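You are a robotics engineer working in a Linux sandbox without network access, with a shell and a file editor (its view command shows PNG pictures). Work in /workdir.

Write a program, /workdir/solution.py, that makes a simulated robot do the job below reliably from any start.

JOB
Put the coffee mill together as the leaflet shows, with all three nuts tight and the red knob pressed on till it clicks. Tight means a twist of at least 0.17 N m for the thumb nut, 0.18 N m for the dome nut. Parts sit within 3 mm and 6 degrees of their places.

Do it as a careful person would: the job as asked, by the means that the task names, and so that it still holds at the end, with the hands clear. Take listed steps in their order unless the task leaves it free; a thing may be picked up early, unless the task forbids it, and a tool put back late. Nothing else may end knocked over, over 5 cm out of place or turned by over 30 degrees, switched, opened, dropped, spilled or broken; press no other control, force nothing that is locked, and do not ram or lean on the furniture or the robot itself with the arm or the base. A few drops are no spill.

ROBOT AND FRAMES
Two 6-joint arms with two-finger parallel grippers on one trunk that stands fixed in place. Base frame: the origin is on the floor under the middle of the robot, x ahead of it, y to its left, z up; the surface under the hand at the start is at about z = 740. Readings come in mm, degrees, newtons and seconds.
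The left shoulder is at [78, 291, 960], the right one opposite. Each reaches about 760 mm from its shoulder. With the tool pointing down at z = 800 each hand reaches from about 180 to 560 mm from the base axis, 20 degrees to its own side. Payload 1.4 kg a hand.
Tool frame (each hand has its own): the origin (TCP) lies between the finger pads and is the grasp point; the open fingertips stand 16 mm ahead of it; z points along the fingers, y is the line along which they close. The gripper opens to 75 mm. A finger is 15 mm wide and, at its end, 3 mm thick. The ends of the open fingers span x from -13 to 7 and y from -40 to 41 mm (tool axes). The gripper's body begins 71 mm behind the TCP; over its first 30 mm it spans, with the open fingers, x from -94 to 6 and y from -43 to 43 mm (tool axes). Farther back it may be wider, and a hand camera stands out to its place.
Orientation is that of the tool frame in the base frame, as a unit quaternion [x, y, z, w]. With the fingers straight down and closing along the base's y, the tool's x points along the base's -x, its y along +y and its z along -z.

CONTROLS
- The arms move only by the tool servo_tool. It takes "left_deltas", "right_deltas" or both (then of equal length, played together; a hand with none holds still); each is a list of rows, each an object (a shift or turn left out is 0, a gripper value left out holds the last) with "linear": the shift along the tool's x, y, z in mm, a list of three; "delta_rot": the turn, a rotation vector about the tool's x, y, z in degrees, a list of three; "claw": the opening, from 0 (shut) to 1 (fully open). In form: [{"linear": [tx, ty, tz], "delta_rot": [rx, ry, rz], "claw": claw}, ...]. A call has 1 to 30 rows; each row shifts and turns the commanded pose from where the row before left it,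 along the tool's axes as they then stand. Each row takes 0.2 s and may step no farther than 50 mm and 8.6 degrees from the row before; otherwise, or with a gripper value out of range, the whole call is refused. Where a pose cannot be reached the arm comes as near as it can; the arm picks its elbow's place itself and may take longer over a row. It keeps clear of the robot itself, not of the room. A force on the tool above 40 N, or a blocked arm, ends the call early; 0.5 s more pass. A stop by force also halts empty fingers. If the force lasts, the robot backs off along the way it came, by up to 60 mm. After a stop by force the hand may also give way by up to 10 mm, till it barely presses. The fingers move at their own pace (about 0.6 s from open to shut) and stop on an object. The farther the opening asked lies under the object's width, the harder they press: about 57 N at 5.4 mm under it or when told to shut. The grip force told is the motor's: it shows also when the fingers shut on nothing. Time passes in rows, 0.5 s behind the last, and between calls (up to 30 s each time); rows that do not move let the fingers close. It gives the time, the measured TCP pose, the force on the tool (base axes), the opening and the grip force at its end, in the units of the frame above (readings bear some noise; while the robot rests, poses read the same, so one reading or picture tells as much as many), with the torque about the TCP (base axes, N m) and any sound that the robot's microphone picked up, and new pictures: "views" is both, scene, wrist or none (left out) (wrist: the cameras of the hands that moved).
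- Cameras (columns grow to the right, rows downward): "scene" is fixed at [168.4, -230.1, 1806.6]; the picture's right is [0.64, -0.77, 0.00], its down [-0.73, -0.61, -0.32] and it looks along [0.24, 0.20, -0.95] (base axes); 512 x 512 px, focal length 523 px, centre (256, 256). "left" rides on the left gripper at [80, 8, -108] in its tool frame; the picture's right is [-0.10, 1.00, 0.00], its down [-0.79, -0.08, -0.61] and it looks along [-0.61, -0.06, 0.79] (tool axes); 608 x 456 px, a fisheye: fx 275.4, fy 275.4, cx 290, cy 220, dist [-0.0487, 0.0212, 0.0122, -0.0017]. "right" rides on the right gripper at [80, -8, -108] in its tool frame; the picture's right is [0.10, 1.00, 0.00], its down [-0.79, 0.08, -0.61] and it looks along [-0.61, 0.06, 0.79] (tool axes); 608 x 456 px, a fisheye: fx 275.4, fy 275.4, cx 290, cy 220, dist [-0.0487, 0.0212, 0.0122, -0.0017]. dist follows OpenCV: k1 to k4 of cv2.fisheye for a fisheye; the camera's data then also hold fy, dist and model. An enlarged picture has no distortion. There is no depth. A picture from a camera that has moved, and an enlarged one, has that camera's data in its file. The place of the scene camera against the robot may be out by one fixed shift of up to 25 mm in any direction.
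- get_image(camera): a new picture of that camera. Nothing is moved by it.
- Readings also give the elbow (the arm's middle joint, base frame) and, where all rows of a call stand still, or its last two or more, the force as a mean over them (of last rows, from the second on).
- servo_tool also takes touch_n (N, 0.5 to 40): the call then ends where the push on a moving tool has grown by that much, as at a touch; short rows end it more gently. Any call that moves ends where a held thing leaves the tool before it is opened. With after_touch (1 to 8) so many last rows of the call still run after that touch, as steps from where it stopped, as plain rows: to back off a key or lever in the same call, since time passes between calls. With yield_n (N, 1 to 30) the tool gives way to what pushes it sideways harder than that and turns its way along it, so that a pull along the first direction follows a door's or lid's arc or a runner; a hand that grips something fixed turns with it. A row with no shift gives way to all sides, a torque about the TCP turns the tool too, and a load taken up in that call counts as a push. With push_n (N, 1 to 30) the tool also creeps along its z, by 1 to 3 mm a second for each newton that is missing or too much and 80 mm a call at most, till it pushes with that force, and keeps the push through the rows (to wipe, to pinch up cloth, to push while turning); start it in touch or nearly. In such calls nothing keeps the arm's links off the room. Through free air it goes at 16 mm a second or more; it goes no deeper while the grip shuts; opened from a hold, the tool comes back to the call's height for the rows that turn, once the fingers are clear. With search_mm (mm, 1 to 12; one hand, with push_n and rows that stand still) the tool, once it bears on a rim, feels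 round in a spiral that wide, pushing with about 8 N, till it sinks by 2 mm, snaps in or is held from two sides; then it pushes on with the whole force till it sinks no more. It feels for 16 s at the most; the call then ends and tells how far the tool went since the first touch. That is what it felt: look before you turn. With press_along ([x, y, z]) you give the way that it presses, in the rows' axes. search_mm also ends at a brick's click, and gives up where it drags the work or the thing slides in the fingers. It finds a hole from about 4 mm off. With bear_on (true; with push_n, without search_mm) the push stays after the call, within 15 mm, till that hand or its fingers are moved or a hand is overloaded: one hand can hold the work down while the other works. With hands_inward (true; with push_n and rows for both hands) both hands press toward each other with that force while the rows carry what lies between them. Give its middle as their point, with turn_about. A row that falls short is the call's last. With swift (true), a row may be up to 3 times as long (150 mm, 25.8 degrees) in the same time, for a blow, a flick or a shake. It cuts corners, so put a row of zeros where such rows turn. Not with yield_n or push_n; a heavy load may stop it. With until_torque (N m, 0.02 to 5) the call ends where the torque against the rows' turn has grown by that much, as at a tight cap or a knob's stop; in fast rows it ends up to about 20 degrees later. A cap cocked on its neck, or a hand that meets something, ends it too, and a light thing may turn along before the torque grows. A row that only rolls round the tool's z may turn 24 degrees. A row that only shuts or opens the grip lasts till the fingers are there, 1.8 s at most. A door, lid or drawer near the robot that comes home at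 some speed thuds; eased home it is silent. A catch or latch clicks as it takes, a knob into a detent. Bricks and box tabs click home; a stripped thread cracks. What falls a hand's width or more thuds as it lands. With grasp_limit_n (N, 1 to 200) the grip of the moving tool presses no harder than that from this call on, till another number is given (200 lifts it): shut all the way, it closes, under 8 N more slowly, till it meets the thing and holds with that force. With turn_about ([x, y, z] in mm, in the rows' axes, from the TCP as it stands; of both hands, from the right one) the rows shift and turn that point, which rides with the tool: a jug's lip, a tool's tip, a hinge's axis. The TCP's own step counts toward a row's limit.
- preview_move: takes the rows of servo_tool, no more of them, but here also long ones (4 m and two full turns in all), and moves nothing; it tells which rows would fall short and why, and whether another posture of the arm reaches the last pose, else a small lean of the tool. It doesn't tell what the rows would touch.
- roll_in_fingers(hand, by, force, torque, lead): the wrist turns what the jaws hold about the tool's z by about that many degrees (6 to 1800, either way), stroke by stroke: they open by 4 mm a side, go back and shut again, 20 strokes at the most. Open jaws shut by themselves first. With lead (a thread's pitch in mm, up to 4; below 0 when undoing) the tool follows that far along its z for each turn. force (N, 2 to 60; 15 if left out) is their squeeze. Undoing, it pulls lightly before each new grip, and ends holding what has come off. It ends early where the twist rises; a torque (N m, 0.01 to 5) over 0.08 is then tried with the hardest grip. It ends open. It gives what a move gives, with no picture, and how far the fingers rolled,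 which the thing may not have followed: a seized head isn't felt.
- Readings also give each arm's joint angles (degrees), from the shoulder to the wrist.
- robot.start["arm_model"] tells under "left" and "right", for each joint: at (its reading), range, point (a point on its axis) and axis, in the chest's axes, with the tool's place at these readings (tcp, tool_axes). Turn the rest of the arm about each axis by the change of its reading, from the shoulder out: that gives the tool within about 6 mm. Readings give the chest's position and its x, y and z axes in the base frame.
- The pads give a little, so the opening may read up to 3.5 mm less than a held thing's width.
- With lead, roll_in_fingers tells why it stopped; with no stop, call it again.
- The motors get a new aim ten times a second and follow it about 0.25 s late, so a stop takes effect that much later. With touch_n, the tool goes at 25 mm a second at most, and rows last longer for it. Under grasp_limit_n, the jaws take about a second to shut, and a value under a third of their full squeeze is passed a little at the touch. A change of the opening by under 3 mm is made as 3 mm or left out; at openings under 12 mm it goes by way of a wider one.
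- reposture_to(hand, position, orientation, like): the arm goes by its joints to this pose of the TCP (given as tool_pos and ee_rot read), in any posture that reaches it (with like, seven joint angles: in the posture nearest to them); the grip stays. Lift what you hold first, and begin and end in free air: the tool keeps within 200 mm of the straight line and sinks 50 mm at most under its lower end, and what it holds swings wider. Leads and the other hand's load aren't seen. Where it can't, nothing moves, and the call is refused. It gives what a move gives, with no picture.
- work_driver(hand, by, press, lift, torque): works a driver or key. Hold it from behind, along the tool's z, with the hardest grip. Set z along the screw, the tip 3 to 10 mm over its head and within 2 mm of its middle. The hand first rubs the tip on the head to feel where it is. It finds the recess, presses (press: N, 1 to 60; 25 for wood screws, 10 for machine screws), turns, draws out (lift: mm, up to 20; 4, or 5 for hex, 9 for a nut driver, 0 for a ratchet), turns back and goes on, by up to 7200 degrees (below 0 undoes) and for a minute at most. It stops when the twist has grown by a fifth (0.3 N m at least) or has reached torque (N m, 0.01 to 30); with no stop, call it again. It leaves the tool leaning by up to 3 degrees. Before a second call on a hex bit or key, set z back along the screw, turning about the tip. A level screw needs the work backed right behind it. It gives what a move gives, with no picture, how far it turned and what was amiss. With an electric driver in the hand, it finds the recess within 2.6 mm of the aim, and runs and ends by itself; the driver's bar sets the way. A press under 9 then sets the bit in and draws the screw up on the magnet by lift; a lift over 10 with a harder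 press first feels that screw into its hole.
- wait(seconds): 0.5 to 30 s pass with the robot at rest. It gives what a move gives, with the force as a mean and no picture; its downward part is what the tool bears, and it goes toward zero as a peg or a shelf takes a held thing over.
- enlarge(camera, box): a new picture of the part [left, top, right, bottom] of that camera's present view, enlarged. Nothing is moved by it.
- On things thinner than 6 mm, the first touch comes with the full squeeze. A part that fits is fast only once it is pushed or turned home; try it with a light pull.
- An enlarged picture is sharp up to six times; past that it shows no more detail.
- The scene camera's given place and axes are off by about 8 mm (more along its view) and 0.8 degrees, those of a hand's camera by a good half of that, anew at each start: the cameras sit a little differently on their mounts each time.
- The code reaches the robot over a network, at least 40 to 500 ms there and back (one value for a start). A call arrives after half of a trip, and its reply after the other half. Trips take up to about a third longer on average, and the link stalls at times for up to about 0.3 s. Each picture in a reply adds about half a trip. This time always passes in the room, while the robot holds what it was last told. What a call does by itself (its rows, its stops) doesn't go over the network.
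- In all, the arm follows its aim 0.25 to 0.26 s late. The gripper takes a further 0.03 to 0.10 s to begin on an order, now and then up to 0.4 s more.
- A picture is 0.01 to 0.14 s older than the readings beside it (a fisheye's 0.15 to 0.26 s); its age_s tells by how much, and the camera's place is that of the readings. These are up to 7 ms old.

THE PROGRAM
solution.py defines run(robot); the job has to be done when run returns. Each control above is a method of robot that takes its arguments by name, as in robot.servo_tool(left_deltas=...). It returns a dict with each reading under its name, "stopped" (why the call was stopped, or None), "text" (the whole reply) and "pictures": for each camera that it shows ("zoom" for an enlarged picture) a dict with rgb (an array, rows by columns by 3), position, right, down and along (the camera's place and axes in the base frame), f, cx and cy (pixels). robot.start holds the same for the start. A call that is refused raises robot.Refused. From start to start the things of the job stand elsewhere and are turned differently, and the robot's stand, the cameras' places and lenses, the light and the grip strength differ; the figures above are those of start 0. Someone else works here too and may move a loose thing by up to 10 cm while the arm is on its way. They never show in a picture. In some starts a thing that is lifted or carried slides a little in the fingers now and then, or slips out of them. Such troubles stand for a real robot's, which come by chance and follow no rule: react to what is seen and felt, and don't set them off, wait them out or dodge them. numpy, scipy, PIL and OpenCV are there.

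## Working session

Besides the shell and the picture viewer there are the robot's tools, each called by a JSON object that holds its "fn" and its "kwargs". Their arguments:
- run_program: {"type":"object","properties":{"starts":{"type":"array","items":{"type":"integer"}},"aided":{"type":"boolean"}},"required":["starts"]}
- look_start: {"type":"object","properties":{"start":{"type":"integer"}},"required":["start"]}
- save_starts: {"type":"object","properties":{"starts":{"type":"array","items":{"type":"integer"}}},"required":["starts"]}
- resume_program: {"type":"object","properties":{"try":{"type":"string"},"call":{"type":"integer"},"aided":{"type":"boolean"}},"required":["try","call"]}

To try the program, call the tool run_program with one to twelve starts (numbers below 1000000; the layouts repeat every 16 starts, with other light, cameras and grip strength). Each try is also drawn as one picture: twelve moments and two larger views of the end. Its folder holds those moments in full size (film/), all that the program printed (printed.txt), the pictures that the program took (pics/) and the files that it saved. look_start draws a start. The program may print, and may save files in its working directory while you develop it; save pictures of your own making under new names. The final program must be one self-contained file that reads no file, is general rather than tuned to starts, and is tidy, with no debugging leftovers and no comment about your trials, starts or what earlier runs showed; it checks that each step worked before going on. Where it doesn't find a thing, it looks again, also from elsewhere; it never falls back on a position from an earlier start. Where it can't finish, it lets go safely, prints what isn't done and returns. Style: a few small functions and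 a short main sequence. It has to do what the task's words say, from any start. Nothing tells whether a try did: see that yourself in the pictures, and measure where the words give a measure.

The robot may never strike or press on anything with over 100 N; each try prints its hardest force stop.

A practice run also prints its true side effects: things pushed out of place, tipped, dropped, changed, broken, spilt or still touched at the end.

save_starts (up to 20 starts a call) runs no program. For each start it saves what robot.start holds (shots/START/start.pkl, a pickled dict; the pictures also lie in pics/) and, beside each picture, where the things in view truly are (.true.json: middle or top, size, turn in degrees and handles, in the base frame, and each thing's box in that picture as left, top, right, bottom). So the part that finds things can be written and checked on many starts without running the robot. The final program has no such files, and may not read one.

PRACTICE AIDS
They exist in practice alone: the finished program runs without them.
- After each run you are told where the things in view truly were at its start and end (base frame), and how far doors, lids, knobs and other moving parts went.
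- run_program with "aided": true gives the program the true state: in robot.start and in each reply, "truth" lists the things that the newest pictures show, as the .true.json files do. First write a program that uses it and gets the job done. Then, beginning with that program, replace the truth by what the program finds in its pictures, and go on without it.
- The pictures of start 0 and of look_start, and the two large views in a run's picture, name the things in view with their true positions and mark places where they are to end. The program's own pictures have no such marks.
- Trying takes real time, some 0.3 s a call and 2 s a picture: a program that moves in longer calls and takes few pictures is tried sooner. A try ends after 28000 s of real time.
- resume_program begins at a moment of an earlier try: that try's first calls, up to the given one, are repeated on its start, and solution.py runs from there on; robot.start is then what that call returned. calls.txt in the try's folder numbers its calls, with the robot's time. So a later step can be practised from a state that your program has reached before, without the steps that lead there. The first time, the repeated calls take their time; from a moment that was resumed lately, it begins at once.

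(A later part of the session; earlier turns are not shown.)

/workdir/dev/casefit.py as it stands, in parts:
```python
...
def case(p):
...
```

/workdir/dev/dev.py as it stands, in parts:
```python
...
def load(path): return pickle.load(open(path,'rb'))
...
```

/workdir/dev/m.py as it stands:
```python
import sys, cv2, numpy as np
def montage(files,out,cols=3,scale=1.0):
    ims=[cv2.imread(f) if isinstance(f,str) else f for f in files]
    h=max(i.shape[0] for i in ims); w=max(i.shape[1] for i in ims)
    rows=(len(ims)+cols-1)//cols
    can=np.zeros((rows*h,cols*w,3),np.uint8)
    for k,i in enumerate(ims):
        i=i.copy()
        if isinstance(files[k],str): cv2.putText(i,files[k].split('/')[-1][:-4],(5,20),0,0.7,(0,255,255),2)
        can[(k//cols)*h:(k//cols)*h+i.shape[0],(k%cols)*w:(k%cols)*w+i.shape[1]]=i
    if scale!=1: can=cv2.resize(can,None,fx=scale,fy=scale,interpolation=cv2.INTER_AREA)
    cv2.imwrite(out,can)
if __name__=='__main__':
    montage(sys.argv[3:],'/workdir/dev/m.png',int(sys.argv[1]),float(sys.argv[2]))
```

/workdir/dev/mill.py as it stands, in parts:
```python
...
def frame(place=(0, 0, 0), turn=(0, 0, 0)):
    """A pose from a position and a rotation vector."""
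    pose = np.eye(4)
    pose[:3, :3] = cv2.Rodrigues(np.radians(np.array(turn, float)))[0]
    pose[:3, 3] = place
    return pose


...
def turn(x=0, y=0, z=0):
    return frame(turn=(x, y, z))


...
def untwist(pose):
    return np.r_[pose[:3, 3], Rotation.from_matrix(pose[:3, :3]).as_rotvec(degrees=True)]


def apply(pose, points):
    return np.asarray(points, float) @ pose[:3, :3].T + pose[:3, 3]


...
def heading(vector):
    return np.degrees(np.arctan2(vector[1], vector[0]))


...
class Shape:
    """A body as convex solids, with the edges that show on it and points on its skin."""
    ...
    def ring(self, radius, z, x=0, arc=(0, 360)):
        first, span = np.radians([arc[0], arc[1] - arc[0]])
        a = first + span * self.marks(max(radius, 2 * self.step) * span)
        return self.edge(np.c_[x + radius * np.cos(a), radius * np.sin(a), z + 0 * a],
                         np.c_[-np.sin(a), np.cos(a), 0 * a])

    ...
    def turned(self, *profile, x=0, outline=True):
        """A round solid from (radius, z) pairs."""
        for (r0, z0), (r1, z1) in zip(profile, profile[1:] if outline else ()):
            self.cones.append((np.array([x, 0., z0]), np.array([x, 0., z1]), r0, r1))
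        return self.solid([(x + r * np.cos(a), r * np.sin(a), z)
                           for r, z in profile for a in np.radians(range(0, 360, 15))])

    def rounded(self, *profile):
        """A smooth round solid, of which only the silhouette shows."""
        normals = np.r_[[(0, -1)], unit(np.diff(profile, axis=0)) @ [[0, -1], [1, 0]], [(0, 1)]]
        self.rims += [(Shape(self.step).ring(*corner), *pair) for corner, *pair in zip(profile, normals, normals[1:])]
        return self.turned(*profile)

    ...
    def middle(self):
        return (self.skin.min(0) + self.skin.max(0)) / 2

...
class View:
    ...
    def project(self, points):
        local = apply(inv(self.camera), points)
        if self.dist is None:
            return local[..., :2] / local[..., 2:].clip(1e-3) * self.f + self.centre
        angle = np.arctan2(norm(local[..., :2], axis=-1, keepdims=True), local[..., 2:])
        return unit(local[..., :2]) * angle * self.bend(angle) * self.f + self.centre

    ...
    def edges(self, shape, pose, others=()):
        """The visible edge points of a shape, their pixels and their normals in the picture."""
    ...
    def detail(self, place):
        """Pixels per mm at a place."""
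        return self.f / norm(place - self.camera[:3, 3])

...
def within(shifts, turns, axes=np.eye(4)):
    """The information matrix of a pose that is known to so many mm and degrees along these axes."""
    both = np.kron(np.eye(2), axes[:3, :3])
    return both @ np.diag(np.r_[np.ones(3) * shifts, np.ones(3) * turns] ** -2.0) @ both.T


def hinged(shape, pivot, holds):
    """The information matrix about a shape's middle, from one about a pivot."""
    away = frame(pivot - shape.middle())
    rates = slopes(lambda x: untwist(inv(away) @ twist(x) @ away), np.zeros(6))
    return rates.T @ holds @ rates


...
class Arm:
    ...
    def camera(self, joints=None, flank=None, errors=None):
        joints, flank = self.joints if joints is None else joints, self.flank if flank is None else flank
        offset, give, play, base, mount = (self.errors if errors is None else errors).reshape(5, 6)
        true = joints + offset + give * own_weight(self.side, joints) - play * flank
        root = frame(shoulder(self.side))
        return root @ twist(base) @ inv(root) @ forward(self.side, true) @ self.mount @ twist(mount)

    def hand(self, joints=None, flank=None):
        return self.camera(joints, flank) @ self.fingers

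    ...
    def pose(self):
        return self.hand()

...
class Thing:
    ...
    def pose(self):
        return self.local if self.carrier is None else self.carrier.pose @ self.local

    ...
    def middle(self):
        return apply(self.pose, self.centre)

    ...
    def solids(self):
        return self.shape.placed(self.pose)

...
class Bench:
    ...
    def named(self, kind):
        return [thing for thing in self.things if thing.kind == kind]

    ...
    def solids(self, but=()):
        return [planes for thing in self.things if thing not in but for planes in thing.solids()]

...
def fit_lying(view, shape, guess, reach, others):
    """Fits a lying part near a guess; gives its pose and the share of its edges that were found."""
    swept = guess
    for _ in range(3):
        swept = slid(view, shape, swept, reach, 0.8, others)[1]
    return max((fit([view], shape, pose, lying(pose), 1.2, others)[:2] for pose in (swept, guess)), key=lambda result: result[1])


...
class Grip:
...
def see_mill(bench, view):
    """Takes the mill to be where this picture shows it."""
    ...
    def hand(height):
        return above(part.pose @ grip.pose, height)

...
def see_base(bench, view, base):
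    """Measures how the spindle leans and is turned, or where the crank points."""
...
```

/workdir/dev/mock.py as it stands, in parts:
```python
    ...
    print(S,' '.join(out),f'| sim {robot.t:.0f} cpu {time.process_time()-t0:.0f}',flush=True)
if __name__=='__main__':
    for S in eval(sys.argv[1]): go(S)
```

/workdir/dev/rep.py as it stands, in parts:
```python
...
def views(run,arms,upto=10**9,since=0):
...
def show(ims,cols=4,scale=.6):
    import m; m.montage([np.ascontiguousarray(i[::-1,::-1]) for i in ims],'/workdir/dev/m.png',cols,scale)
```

View /workdir/dev/m.png

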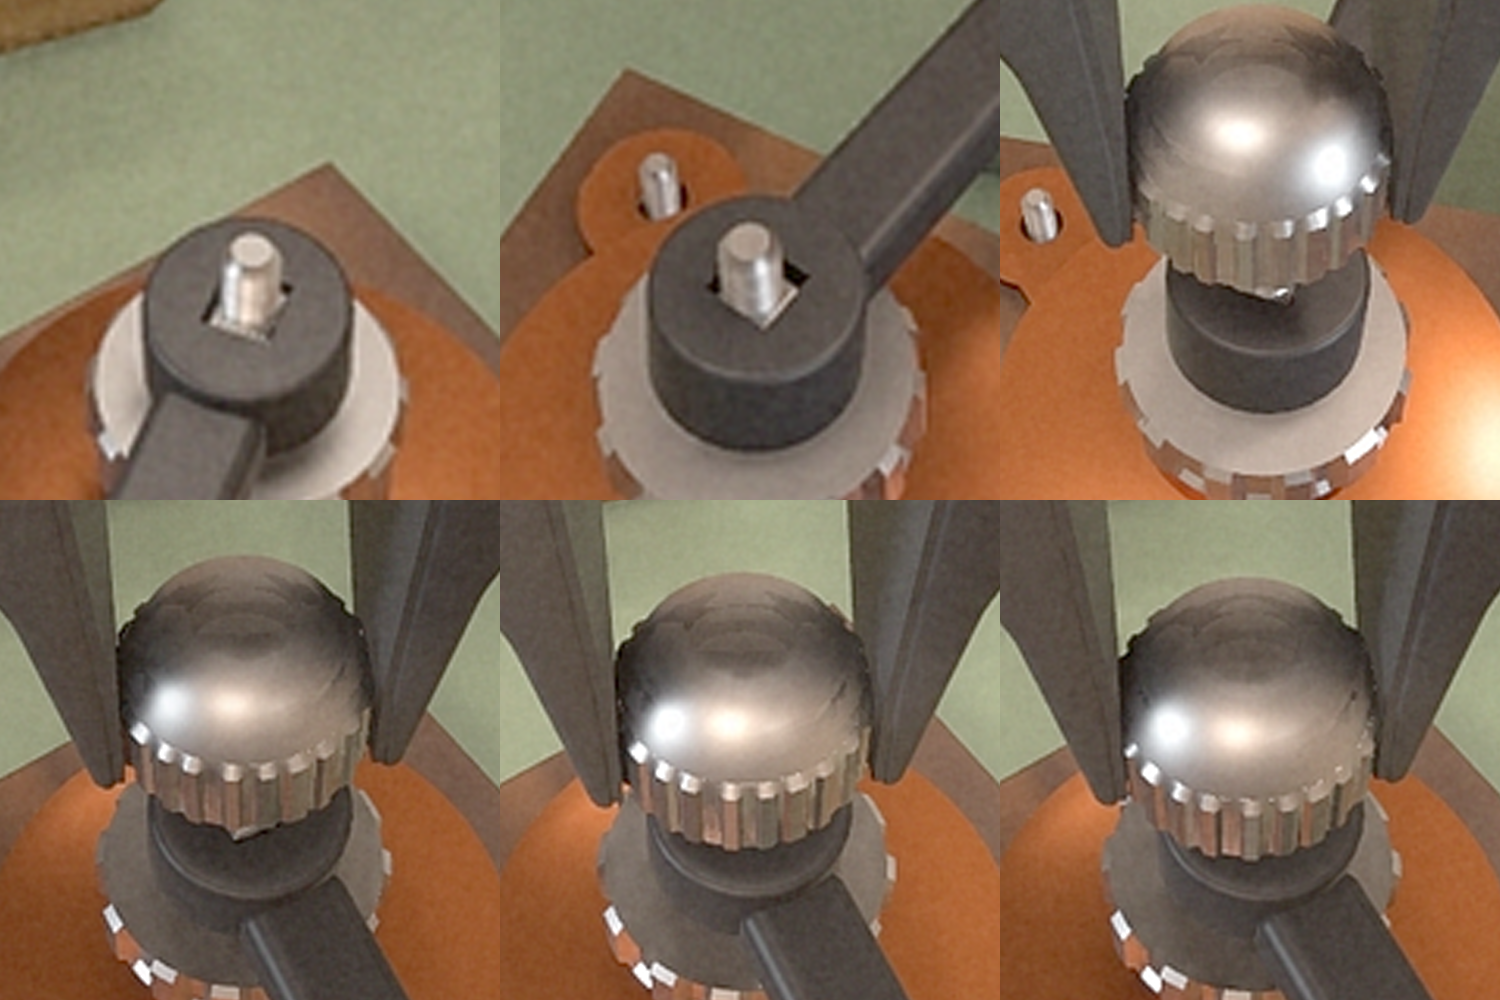

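```bash
cd /workdir/dev; cat ../shots/1/pics/*left*.true.json 2>/dev/null | head -c 100; python - <<'E'
import json,glob
f=glob.glob('/workdir/shots/1/**/*scene*.true.json',recursive=True)[0]
d=json.load(open(f))
for t in (d if isinstance(d,list) else d.get('things',d)): print(t)
E
tail -40 ../runs/032_start1/printed.txt; cat dimfit.py | head -60
```

```text
{"time_s": 0.0, "things": [{"name": "mill case", "centre": [319.0, 115.0, 796.0], "size": [140.0, 14{'name': 'mill case', 'centre': [319.0, 115.0, 796.0], 'size': [140.0, 140.0, 112.0], 'yaw': -81.0, 'tilt': 0, 'foot_top_z': [740.0, 852.0], 'box': [174, 261, 289, 387]}
{'name': 'grounds drawer', 'centre': [330.0, 313.0, 763.0], 'size': [96.0, 132.0, 46.0], 'yaw': -96.0, 'tilt': 0, 'foot_top_z': [740.0, 786.0], 'box': [128, 212, 209, 288]}
{'name': 'burr spindle', 'centre': [548.0, 118.0, 797.0], 'size': [31.0, 31.0, 113.0], 'yaw': 72.0, 'tilt': 0, 'foot_top_z': [740.0, 853.0], 'box': [318, 223, 332, 245]}
{'name': 'ring burr', 'centre': [544.0, 227.0, 751.0], 'size': [52.0, 41.0, 22.0], 'yaw': -1.0, 'tilt': 0, 'foot_top_z': [740.0, 762.0], 'box': [270, 201, 293, 226]}
{'name': 'copper hopper', 'centre': [464.0, 206.0, 763.0], 'size': [158.0, 64.0, 46.0], 'yaw': -92.0, 'tilt': 0, 'foot_top_z': [740.0, 786.0], 'box': [229, 219, 290, 279]}
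{'name': 'bearing bush', 'centre': [454.0, -114.0, 754.0], 'size': [20.0, 20.0, 27.0], 'yaw': 99.0, 'tilt': 0, 'foot_top_z': [740.0, 767.0], 'box': [382, 365, 392, 377]}
{'name': 'hopper lid', 'centre': [583.0, 348.0, 747.0], 'size': [66.0, 66.0, 14.0], 'yaw': -89.0, 'tilt': 0, 'foot_top_z': [740.0, 754.0], 'box': [237, 152, 270, 181]}
{'name': 'notched collar', 'centre': [546.0, -205.0, 744.0], 'size': [33.0, 33.0, 9.0], 'yaw': 73.0, 'tilt': 0, 'foot_top_z': [740.0, 749.0], 'box': [449, 366, 470, 387]}
{'name': 'mill crank', 'centre': [320.0, -211.0, 753.0], 'size': [103.0, 21.0, 26.0], 'yaw': -143.0, 'tilt': 0, 'foot_top_z': [740.0, 766.0], 'box': [376, 442, 383, 463]}
{'name': 'thumb nut', 'centre': [476.0, 11.0, 747.0], 'size': [24.0, 24.0, 14.0], 'yaw': -40.0, 'tilt': 0, 'foot_top_z': [740.0, 754.0]}
{'name': 'thumb nut', 'centre': [397.0, -158.0, 747.0], 'size': [24.0, 24.0, 14.0], 'yaw': -83.0, 'tilt': 0, 'foot_top_z': [740.0, 754.0], 'box': [375, 408, 389, 425]}
{'name': 'dome nut', 'centre': [357.0, -80.0, 749.0], 'size': [25.0, 25.0, 18.0], 'yaw': -8.0, 'tilt': 0, 'foot_top_z': [740.0, 757.0]}
{'name': 'crank knob', 'centre': [484.0, -215.0, 753.0], 'size': [28.0, 28.0, 36.0], 'yaw': 119.0, 'tilt': 78, 'foot_top_z': [735.0, 770.0], 'box': [430, 396, 454, 416]}
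{'name': 'spindle rest', 'centre': [535.0, -78.0, 750.0], 'size': [60.0, 60.0, 20.0], 'yaw': 90.0, 'tilt': 0, 'foot_top_z': [740.0, 760.0], 'box': [382, 303, 425, 353]}
{'name': 'dark bar', 'centre': [302.0, 535.0, 748.0], 'size': [244.0, 16.0, 16.0], 'yaw': -90.0, 'tilt': 0, 'foot_top_z': [740.0, 756.0], 'box': [52, 157, 126, 232]}
{'name': 'dark bar', 'centre': [252.0, 535.0, 748.0], 'size': [244.0, 16.0, 16.0], 'yaw': -90.0, 'tilt': 0, 'foot_top_z': [740.0, 756.0], 'box': [27, 166, 105, 248]}
!! 445 Failed('the dome nut does not take')
from dev import *
from m import montage
def vis(v,S,T):
    eye=v.camera[:3,3]; P,W=S.outline(apply(inv(T),eye)); pl=apply(T,P); u=v.project(pl); r=v.project(apply(T,P+.1*W))-u
    k=np.flatnonzero(v.inside(u)&(norm(r,axis=1)*norm(pl-eye,axis=1)>.02*v.f)); k=k[~hidden(pl[k],eye,[*S.placed(T),*v.screens])]
    return P[k],u[k],unit(r[k])@[[0,1],[-1,0]],k,len(P)
def dimfit(build,p,fixed,groups,widths=(4,3,3,2,2,1.5,1.5,1.5),psig=.7,spin=False):
    """groups: list of lists of [view,T]"""
    p=dict(p); p0=dict(p); keys=[k for k in p if k not in fixed]
    for width in widths:
        S=build(p); Sd=[build({**p,k:p[k]+.0005}) for k in keys]
        Hp=np.eye(len(keys))/psig**2; gp=np.array([p0[k]-p[k] for k in keys])/psig**2; keep=[]; res=[]
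        for g in groups:
            Ts=np.array([it[1] for it in g]); mean=Ts[0]@twist(np.median([untwist(inv(Ts[0])@T) for T in Ts],0))
            if not spin: mean=frame(mean[:3,3],(0,0,heading(mean[:3,0])))
            for it in g:
                v,T=it; P,u,n,idx,N=vis(v,S,T)
                if len(P)<10: continue
                e,w=v.match(u,n,width); eye=apply(inv(T),v.camera[:3,3])
                J=slopes(lambda x:(v.project(apply(T@twist(x),P))*n).sum(1),np.zeros(6),.01)
                Jp=[]
                for s in Sd:
                    Q=s.outline(eye)[0]
                    Jp.append(((v.project(apply(T,Q[idx]))-u)*n).sum(1)/.0005 if len(Q)==N else 0*e)
                Jp=np.stack(Jp,1).clip(-40,40); k=w/(1+(e/(.7*width))**2)**2/6; Pr=within(.7,(.3,.3,1)) if not spin else within(1.5,(3,3,30))
                A=J.T@(J*k[:,None])+Pr; B=J.T@(Jp*k[:,None]); a=J.T@(k*e)-Pr@untwist(inv(mean)@T)
                Hp+=Jp.T@(Jp*k[:,None])-B.T@np.linalg.solve(A,B); gp+=Jp.T@(k*e)-B.T@np.linalg.solve(A,a); keep.append((it,A,B,a)); res.append((w*(abs(e)<1.5)).mean())
        dp=np.linalg.solve(Hp,gp)
        for k,d in zip(keys,dp): p[k]+=d
        for it,A,B,a in keep: it[1]=it[1]@twist(np.linalg.solve(A,a-B@dp))
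    print(' '.join(f'{k}={p[k]:.2f}'+('?' if s>.15 else '') for k,s in zip(keys,np.sqrt(np.diag(inv(Hp))))),'| found',np.round(res,2))
    for g in groups: print('   z',np.round([it[1][2,3]-MAT for it in g],1),'xy sd',np.std([it[1][:2,3] for it in g],0), 'lean',np.round([lean(it[1]) for it in g],1))
    return p
DATA=[load('../runs/015_start2/views.pkl')[1],load('../runs/016_start13/views.pkl')[1]]
def groups_of(kind,S,skip=()):
    G={}
    for r,out in enumerate(DATA):
        for i,(t,v) in enumerate(out):
            if t.kind==kind and (r,i) not in skip:
                gs=[t.pose] if kind!='knob' else [frame(t.pose[:3,3]*[1,1,0]+[0,0,MAT])@shift()@turn(z=y)@LYING for y in range(0,360,10)]
                sw=sorted((v.sweep(S,g,20 if kind=="knob" else 8,sc) for g in gs for sc in(.8,)),key=lambda x:-x[0])[:4]
                T,f,_=max((fit([v],S,dropped(s,v,kind),on_the_mat(s),1.2) for _,s in sw),key=lambda r:r[1])
                G.setdefault(id(t),[]).append([v,T])
    return list(G.values())
def show(S,groups,n=3,size=420):
    items=[it for g in groups for it in g]; ims=[]
    for v,T in [items[i] for i in np.linspace(0,len(items)-1,n).astype(int)]:
        u=v.project(apply(T,S.skin)); c=(u.min(0)+u.max(0))/2; h=(u.max(0)-u.min(0)).max()/2+10
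        im=draw(v,S,T); M=np.array([[-size/2/h,0,size/2*(1+c[0]/h)],[0,-size/2/h,size/2*(1+c[1]/h)]]); ims.append(cv2.warpAffine(im,M,(size,size)))
    return ims
```

```bash
cd /workdir/dev; cat > t.py <<'E'
from rep import *
import mill
mill.log=lambda *a:None
n,b=load('/workdir/runs/030_start1/9.pkl')
V=views('032_start1',b.arms,since=363)
def zoom(v,c,mm,items,S=500):
    u=v.project(c); r=mm*v.detail(c); k=S/2/r
    im=(255*(v.rgb[:,:,::-1]/255.)**.7).astype(np.uint8)
    M=np.array([[k,0,S/2-u[0]*k],[0,k,S/2-u[1]*k]])
    im=cv2.warpAffine(im,M,(S,S),flags=cv2.INTER_CUBIC)
    for shape,T,others,col in items:
        P,px,nn=v.edges(shape,T,others)
        for p in px: cv2.circle(im,tuple(((M@np.r_[p,1])*16).astype(int)),20,col,-1,cv2.LINE_AA,4)
    return im
if __name__=='__main__':
    ims=[]; cr=b.named('crank')[0]; sp=b.named('spindle')[0]; co=b.named('collar')[0]
    for k in (366,371,383):
        v=V[k]; see_mill(b,v); see_base(b,v,cr); print(untwist(cr.local),untwist(sp.local),untwist(co.local))
        it=[(cr.shape,cr.pose,b.solids([cr]),(0,255,0)),(sp.shape,sp.pose,b.solids([sp]),(0,0,255)),(co.shape,co.pose,b.solids([co]),(255,0,0))]
        ims.append(zoom(v,apply(b.case.pose,(0,0,180)),22,it)); ims.append(zoom(v,apply(cr.pose,(82,0,12)),22,it))
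    show(ims[::2]+ims[1::2],3,1)
E
python t.py
```

```text
[ -0.14  -0.21 171.2    2.35   0.25 -57.9 ] [ 0.23  0.23 78.85  0.4  -0.1  30.42] [  0.09   0.08 161.08   0.02   0.15 135.16]
[ -0.04  -0.25 171.17   2.42   0.35 -57.39] [ 0.23  0.23 78.85  0.4  -0.1  30.42] [  0.09   0.08 161.08   0.02   0.15 135.16]
[  0.09  -0.16 171.26   2.19  -0.52  -9.71] [ 0.23  0.23 78.85  0.4  -0.1  30.42] [  0.09   0.08 161.08   0.02   0.15 135.16]
```

View /workdir/dev/m.png

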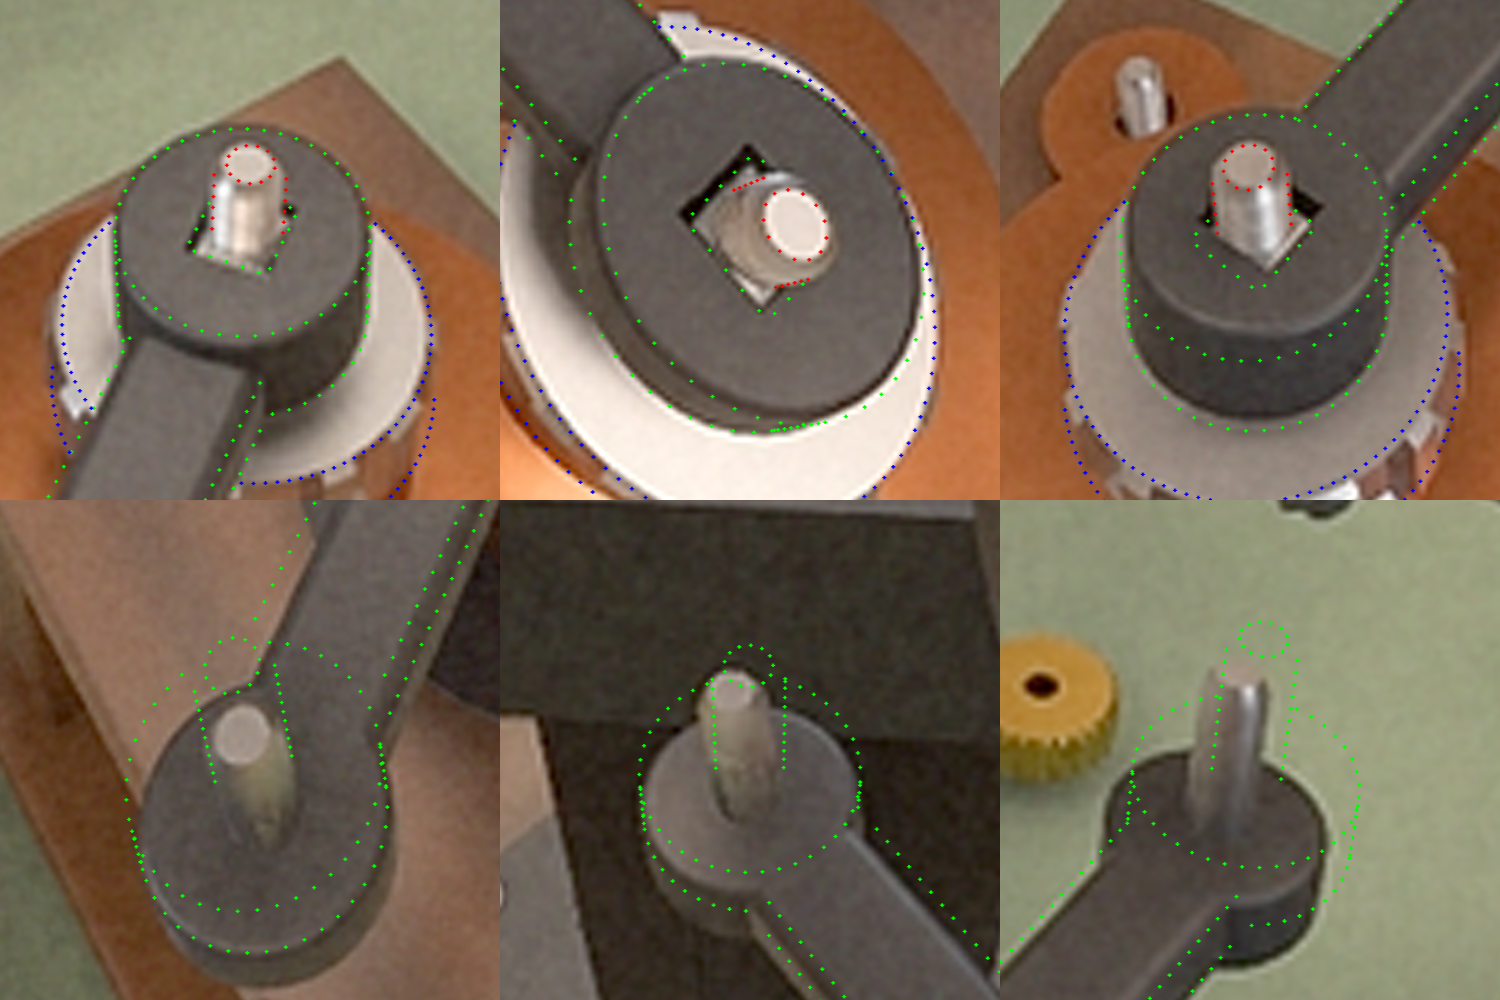

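```bash
cd /workdir/dev; cp t.py zo.py; cat > t.py <<'E'
from zo import *
ims=[]; cr=b.named('crank')[0]; sp=b.named('spindle')[0]; co=b.named('collar')[0]
for k in (364,366,371,383,408):
    v=V[k]; see_mill(b,v); yaw={383:-9,408:-9}.get(k,-57.6)
    holds=hinged(cr.shape,(0,0,6),within(0.5,(2,2,8)))
    T,f,_=max((fit([v],cr.shape,b.case.pose@frame((0,0,172),(0,0,yaw))@turn(y=d),holds,1.5,b.solids([cr])) for d in (0,2,4,6)),key=lambda r:r[1])
    L=inv(b.case.pose)@T; print(k,f,L[:3,3],untwist(turn(z=-heading(L[:3,0]))@L)[3:],heading(L[:3,0]))
    it=[(cr.shape,T,b.solids([cr]),(0,255,0))]
    if k in(366,383): ims+=[zoom(v,apply(T,(0,0,8)),22,it,400),zoom(v,apply(T,(82,0,12)),22,it,400)]
nut=b.named('dome nut')[0]
for k,p in ((387,(355.4,-76.1,738.2)),(390,(353.5,-77.9,738.5)),(398,(350.6,-74.6,747.1)),(400,(291.3,61.4,940.5)),(420,(291,63.5,934.3)),(422,(290.1,61.9,933.7)),(430,(289.5,59.6,935.4)),(441,(290.4,61.3,935))):
    v=V[k]; T,f,_=fit([v],nut.shape,frame(p),within(2,1),1); print(k,f,untwist(T), untwist(inv(v.arm.hand(v.joints,v.flank))@T)[:3])
    ims.append(zoom(v,apply(T,(0,0,8)),19,[(nut.shape,T,[],(0,255,0))],400))
show(ims,4,1)
E
python t.py
```

```text
364 0.8340677805339286 [ -0.2   -0.28 172.09] [-0.06  5.91  0.  ] -57.5602148008319
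366 0.8218587698373033 [ -0.18  -0.44 172.01] [-0.06  6.31  0.  ] -57.596160389567785
371 0.8424059237028076 [ -0.24  -0.14 172.11] [-0.46  5.75  0.02] -57.4623639383638
383 0.8936760590755363 [  0.04  -0.08 171.93] [ 0.81  5.61 -0.04] -7.951027612474255
408 0.7882040532692424 [  0.06  -0.13 172.33] [ 0.33  5.47 -0.02] -8.080545949109354
387 0.8469071068877215 [355.56 -76.15 737.91  -0.06   0.05   0.  ] [ 2.4   3.38 63.39]
390 0.7978573828892029 [353.16 -77.64 739.39   0.05  -0.09  -0.  ] [ 5.03  0.84 24.95]
398 0.8187460584677758 [350.22 -74.8  747.85   0.07  -0.2    0.  ] [ 0.55  0.2  16.34]
400 0.9050876462055953 [291.15  61.56 940.81  -0.09  -0.03  -0.  ] [ 0.77  0.17 15.99]
420 0.8542003465692284 [290.82  63.37 934.4    0.15  -0.01   0.  ] [ 0.85  0.59 16.09]
422 0.8484541718938567 [290.09  61.72 933.86   0.07  -0.02   0.  ] [ 0.83  0.45 15.92]
430 0.8253517939765108 [289.    58.87 936.33   0.04  -0.11   0.  ] [ 3.53  0.61 14.44]
441 0.7886713153196153 [290.11  61.05 935.24   0.03  -0.03   0.  ] [ 3.35  0.67 14.49]
```

View /workdir/dev/m.png

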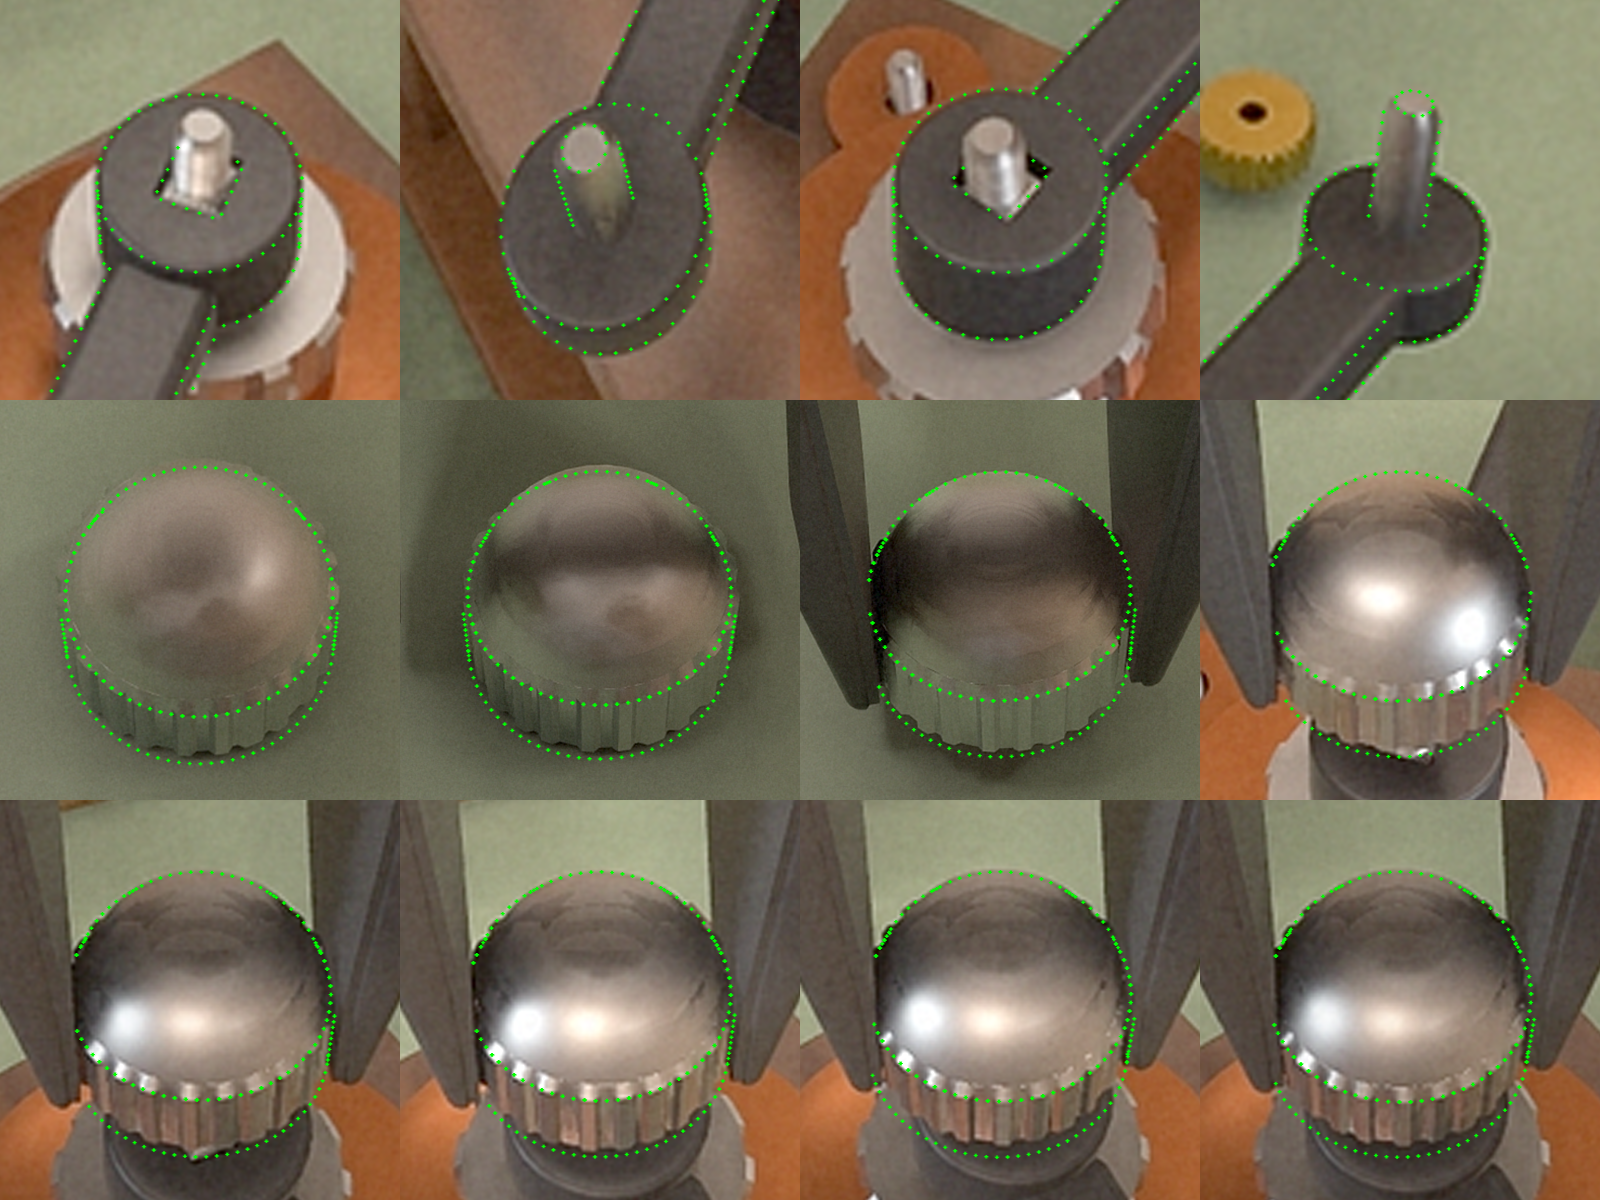

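```bash
cd /workdir/dev; cat > t.py <<'E'
from zo import *
ims=[]
for k,p in ((390,(353.5,-77.9,738.5)),(422,(290.1,61.9,933.7))):
    v=V[k]; ims.append(zoom(v,np.array(p)+(0,0,8),17,[],700)); print(v.rgb.shape,v.detail(np.array(p)))
show(ims,2,1)
for r in ('015_start2','016_start13'):
    out=load(f'../runs/{r}/views.pkl')[1]
    for i,(t,v) in enumerate(out):
        if t.kind=='dome nut': 
            d=t.pose[:3,3]-v.camera[:3,3]; print(r,i,v.arm.side,norm(d),np.degrees(np.arcsin(-d[2]/norm(d))),heading(d),v.detail(t.pose[:3,3]))
E
python t.py; grep -h "inspected dome" ../runs/030*/log.txt | cut -c1-150
```

```text
(608, 608, 3) 9.828927768443698
(608, 608, 3) 3.1826557464581677
016_start13 24 right 249.12756265980673 69.04233694038747 40.66812716583945 6.405955177987523
016_start13 25 right 221.2047080892142 48.81971499171114 38.81636412682197 7.259791230810167
016_start13 26 right 201.8144369588135 20.6657303289993 38.1677280857118 7.997445694776468
016_start13 27 right 244.24503674977237 29.941495993796213 82.26839987734601 6.542200493666692
016_start13 28 right 248.28622865088073 59.37861805468754 117.95449266622263 6.41960695388067
016_start13 29 right 200.3833280665085 34.060853826711146 39.144897848623636 8.034101516996783
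[70] inspected dome nut #7 found 0.72 moved [ 0.  0. -0. -0. -0. -0.] at [355.1 -77.5 739.7] lean 0.1 [355. -75. 740.]
[72] inspected dome nut #8 found 0.68 moved [-0.  0. -0.  0. -0. -0.] at [354.9 -77.2 738.5] lean 0.1 [355.3  -77.53 740.  ]
[387] inspected dome nut #110 found 0.70 moved [ 0. -0. -0.  0. -0. -0.] at [354.6 -78.  739.1] lean 0.1 [355. -75. 740.]
[389] inspected dome nut #111 found 0.69 moved [ 0.  0. -0.  0.  0.  0.] at [351.1 -76.6 757.2] lean 164.9 [354.81 -77.99 740.  ]
[68] inspected dome nut #6 found 0.79 moved [ 0. -0.  0. -0. -0. -0.] at [ 182.3 -143.   740.6] lean 0.2 [ 177.5 -145.   740. ]
[69] inspected dome nut #10 found 0.73 moved [ 0. -0. -0.  0. -0. -0.] at [410.5 -38.4 739.8] lean 0.1 [410.  -37.5 740. ]
[71] inspected dome nut #11 found 0.74 moved [ 0.  0. -0. -0. -0.  0.] at [409.7 -37.4 739.9] lean 0.1 [410.74 -38.43 740.  ]
[87] inspected dome nut #14 found 0.60 moved [ 0. -0.  0.  0.  0. -0.] at [ 225.9 -167.   739.2] lean 0.0 [ 225. -165.  740.]
[89] inspected dome nut #15 found 0.70 moved [-0.  0.  0. -0. -0. -0.] at [ 226.  -167.4  738.8] lean 0.1 [ 226.11 -167.04  740.  ]
[69] inspected dome nut #9 found 0.74 moved [-0. -0. -0. -0.  0. -0.] at [ 421.8 -320.3  739.2] lean 0.1 [ 422.5 -317.5  740. ]
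[71] inspected dome nut #10 found 0.70 moved [ 0.  0. -0. -0. -0.  0.] at [ 421.4 -322.3  739.2] lean 0.2 [ 421.98 -320.35  740.  ]
[74] inspected dome nut #9 found 0.68 moved [-0.  0. -0. -0.  0. -0.] at [ 522.3 -164.7  739.7] lean 0.1 [ 522.5 -167.5  740. ]
[76] inspected dome nut #10 found 0.64 moved [-0. -0. -0.  0. -0.  0.] at [ 523.8 -168.4  739.6] lean 0.1 [ 522.53 -164.69  740.  ]
[73] inspected dome nut #8 found 0.71 moved [ 0.  0.  0. -0. -0.  0.] at [ 311.6 -326.6  738.9] lean 0.2 [ 310. -325.  740.]
[75] inspected dome nut #9 found 0.62 moved [ 0.  0.  0.  0.  0. -0.] at [ 310.8 -326.3  739.3] lean 0.1 [ 311.88 -326.61  740.  ]
```

View /workdir/dev/m.png

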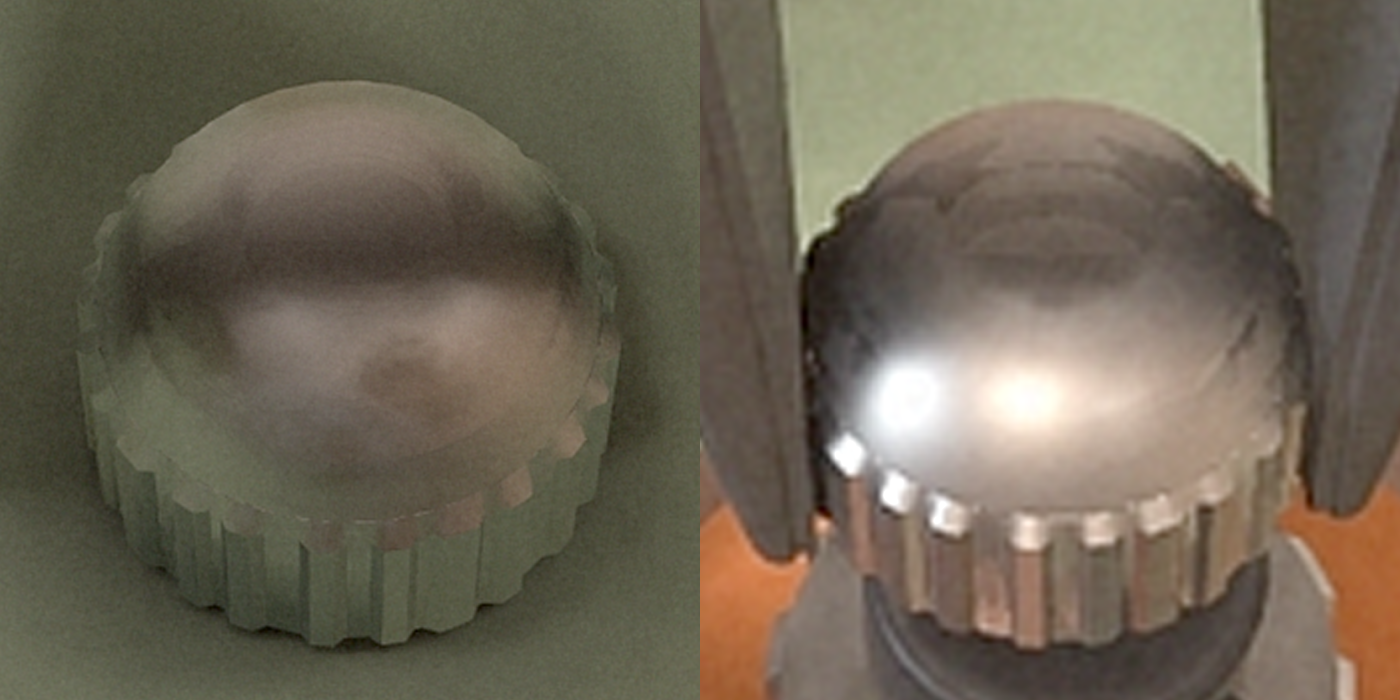

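```bash
cd /workdir/dev; cat > t2.py <<'E'
from zo import *
from scipy.optimize import minimize
def at_height(v,S,T,z):
    s=apply(T,S.middle())-v.camera[:3,3]; return frame(s/s[2]*(z-T[2,3]))@T
S0=SHAPES['dome nut']; items=[]
out=load('../runs/016_start13/views.pkl')[1]
for t,v in out:
    if t.kind=='dome nut':
        g=frame((*t.pose[:2,3],740)); T=fit_lying(v,S0,g,8,[])[0]; items.append([v,at_height(v,S0,frame(T[:3,3]),740)])
for k,p in ((387,(355.4,-76.1,738.2)),(390,(353.5,-77.9,738.5)),(398,(350.6,-74.6,747.1)),(400,(291.3,61.4,940.5)),(420,(291,63.5,934.3)),(422,(290.1,61.9,933.7)),(430,(289.5,59.6,935.4)),(441,(290.4,61.3,935))):
    v=V[k]; z=740 if k<395 else apply(v.arm.hand(v.joints,v.flank),(0,0,17.5))[2]
    items.append([v,at_height(v,S0,frame(p),z)])
def build(p,step=1,rough=0):
    rb,zb,rt,zt,rs,r1,r2,z3,z4=p
    return Shape(step,rough).turned((rs,0.5),(rs,9)).ring(rb,zb).ring(rt,zt).rounded((11.9,9.6),(r1,12.5),(r2,15),(5.5,z3),(0.5,z4))
if __name__=='__main__':
    p=np.array([12.2,0.5,12.1,9.5,12.5,11.2,9.3,16.9,17.5])
    S=build(p)
    for it in items:
        for _ in range(2):
            T,f,_=fit([it[0]],S,it[1],within((2,2,.02),.02),.6); it[1]=T
        print(round(f,2),end=' ')
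    show([zoom(v,apply(T,(0,0,8)),17,[(S,T,[],(0,255,0))],380) for v,T in items[:6]+items[6:12]],4,1)
E
python t2.py
```

```text
0.47 0.47 0.52 0.53 0.54 0.42 0.45 0.4 0.39 0.68 0.7 0.67 0.72 0.76 
```

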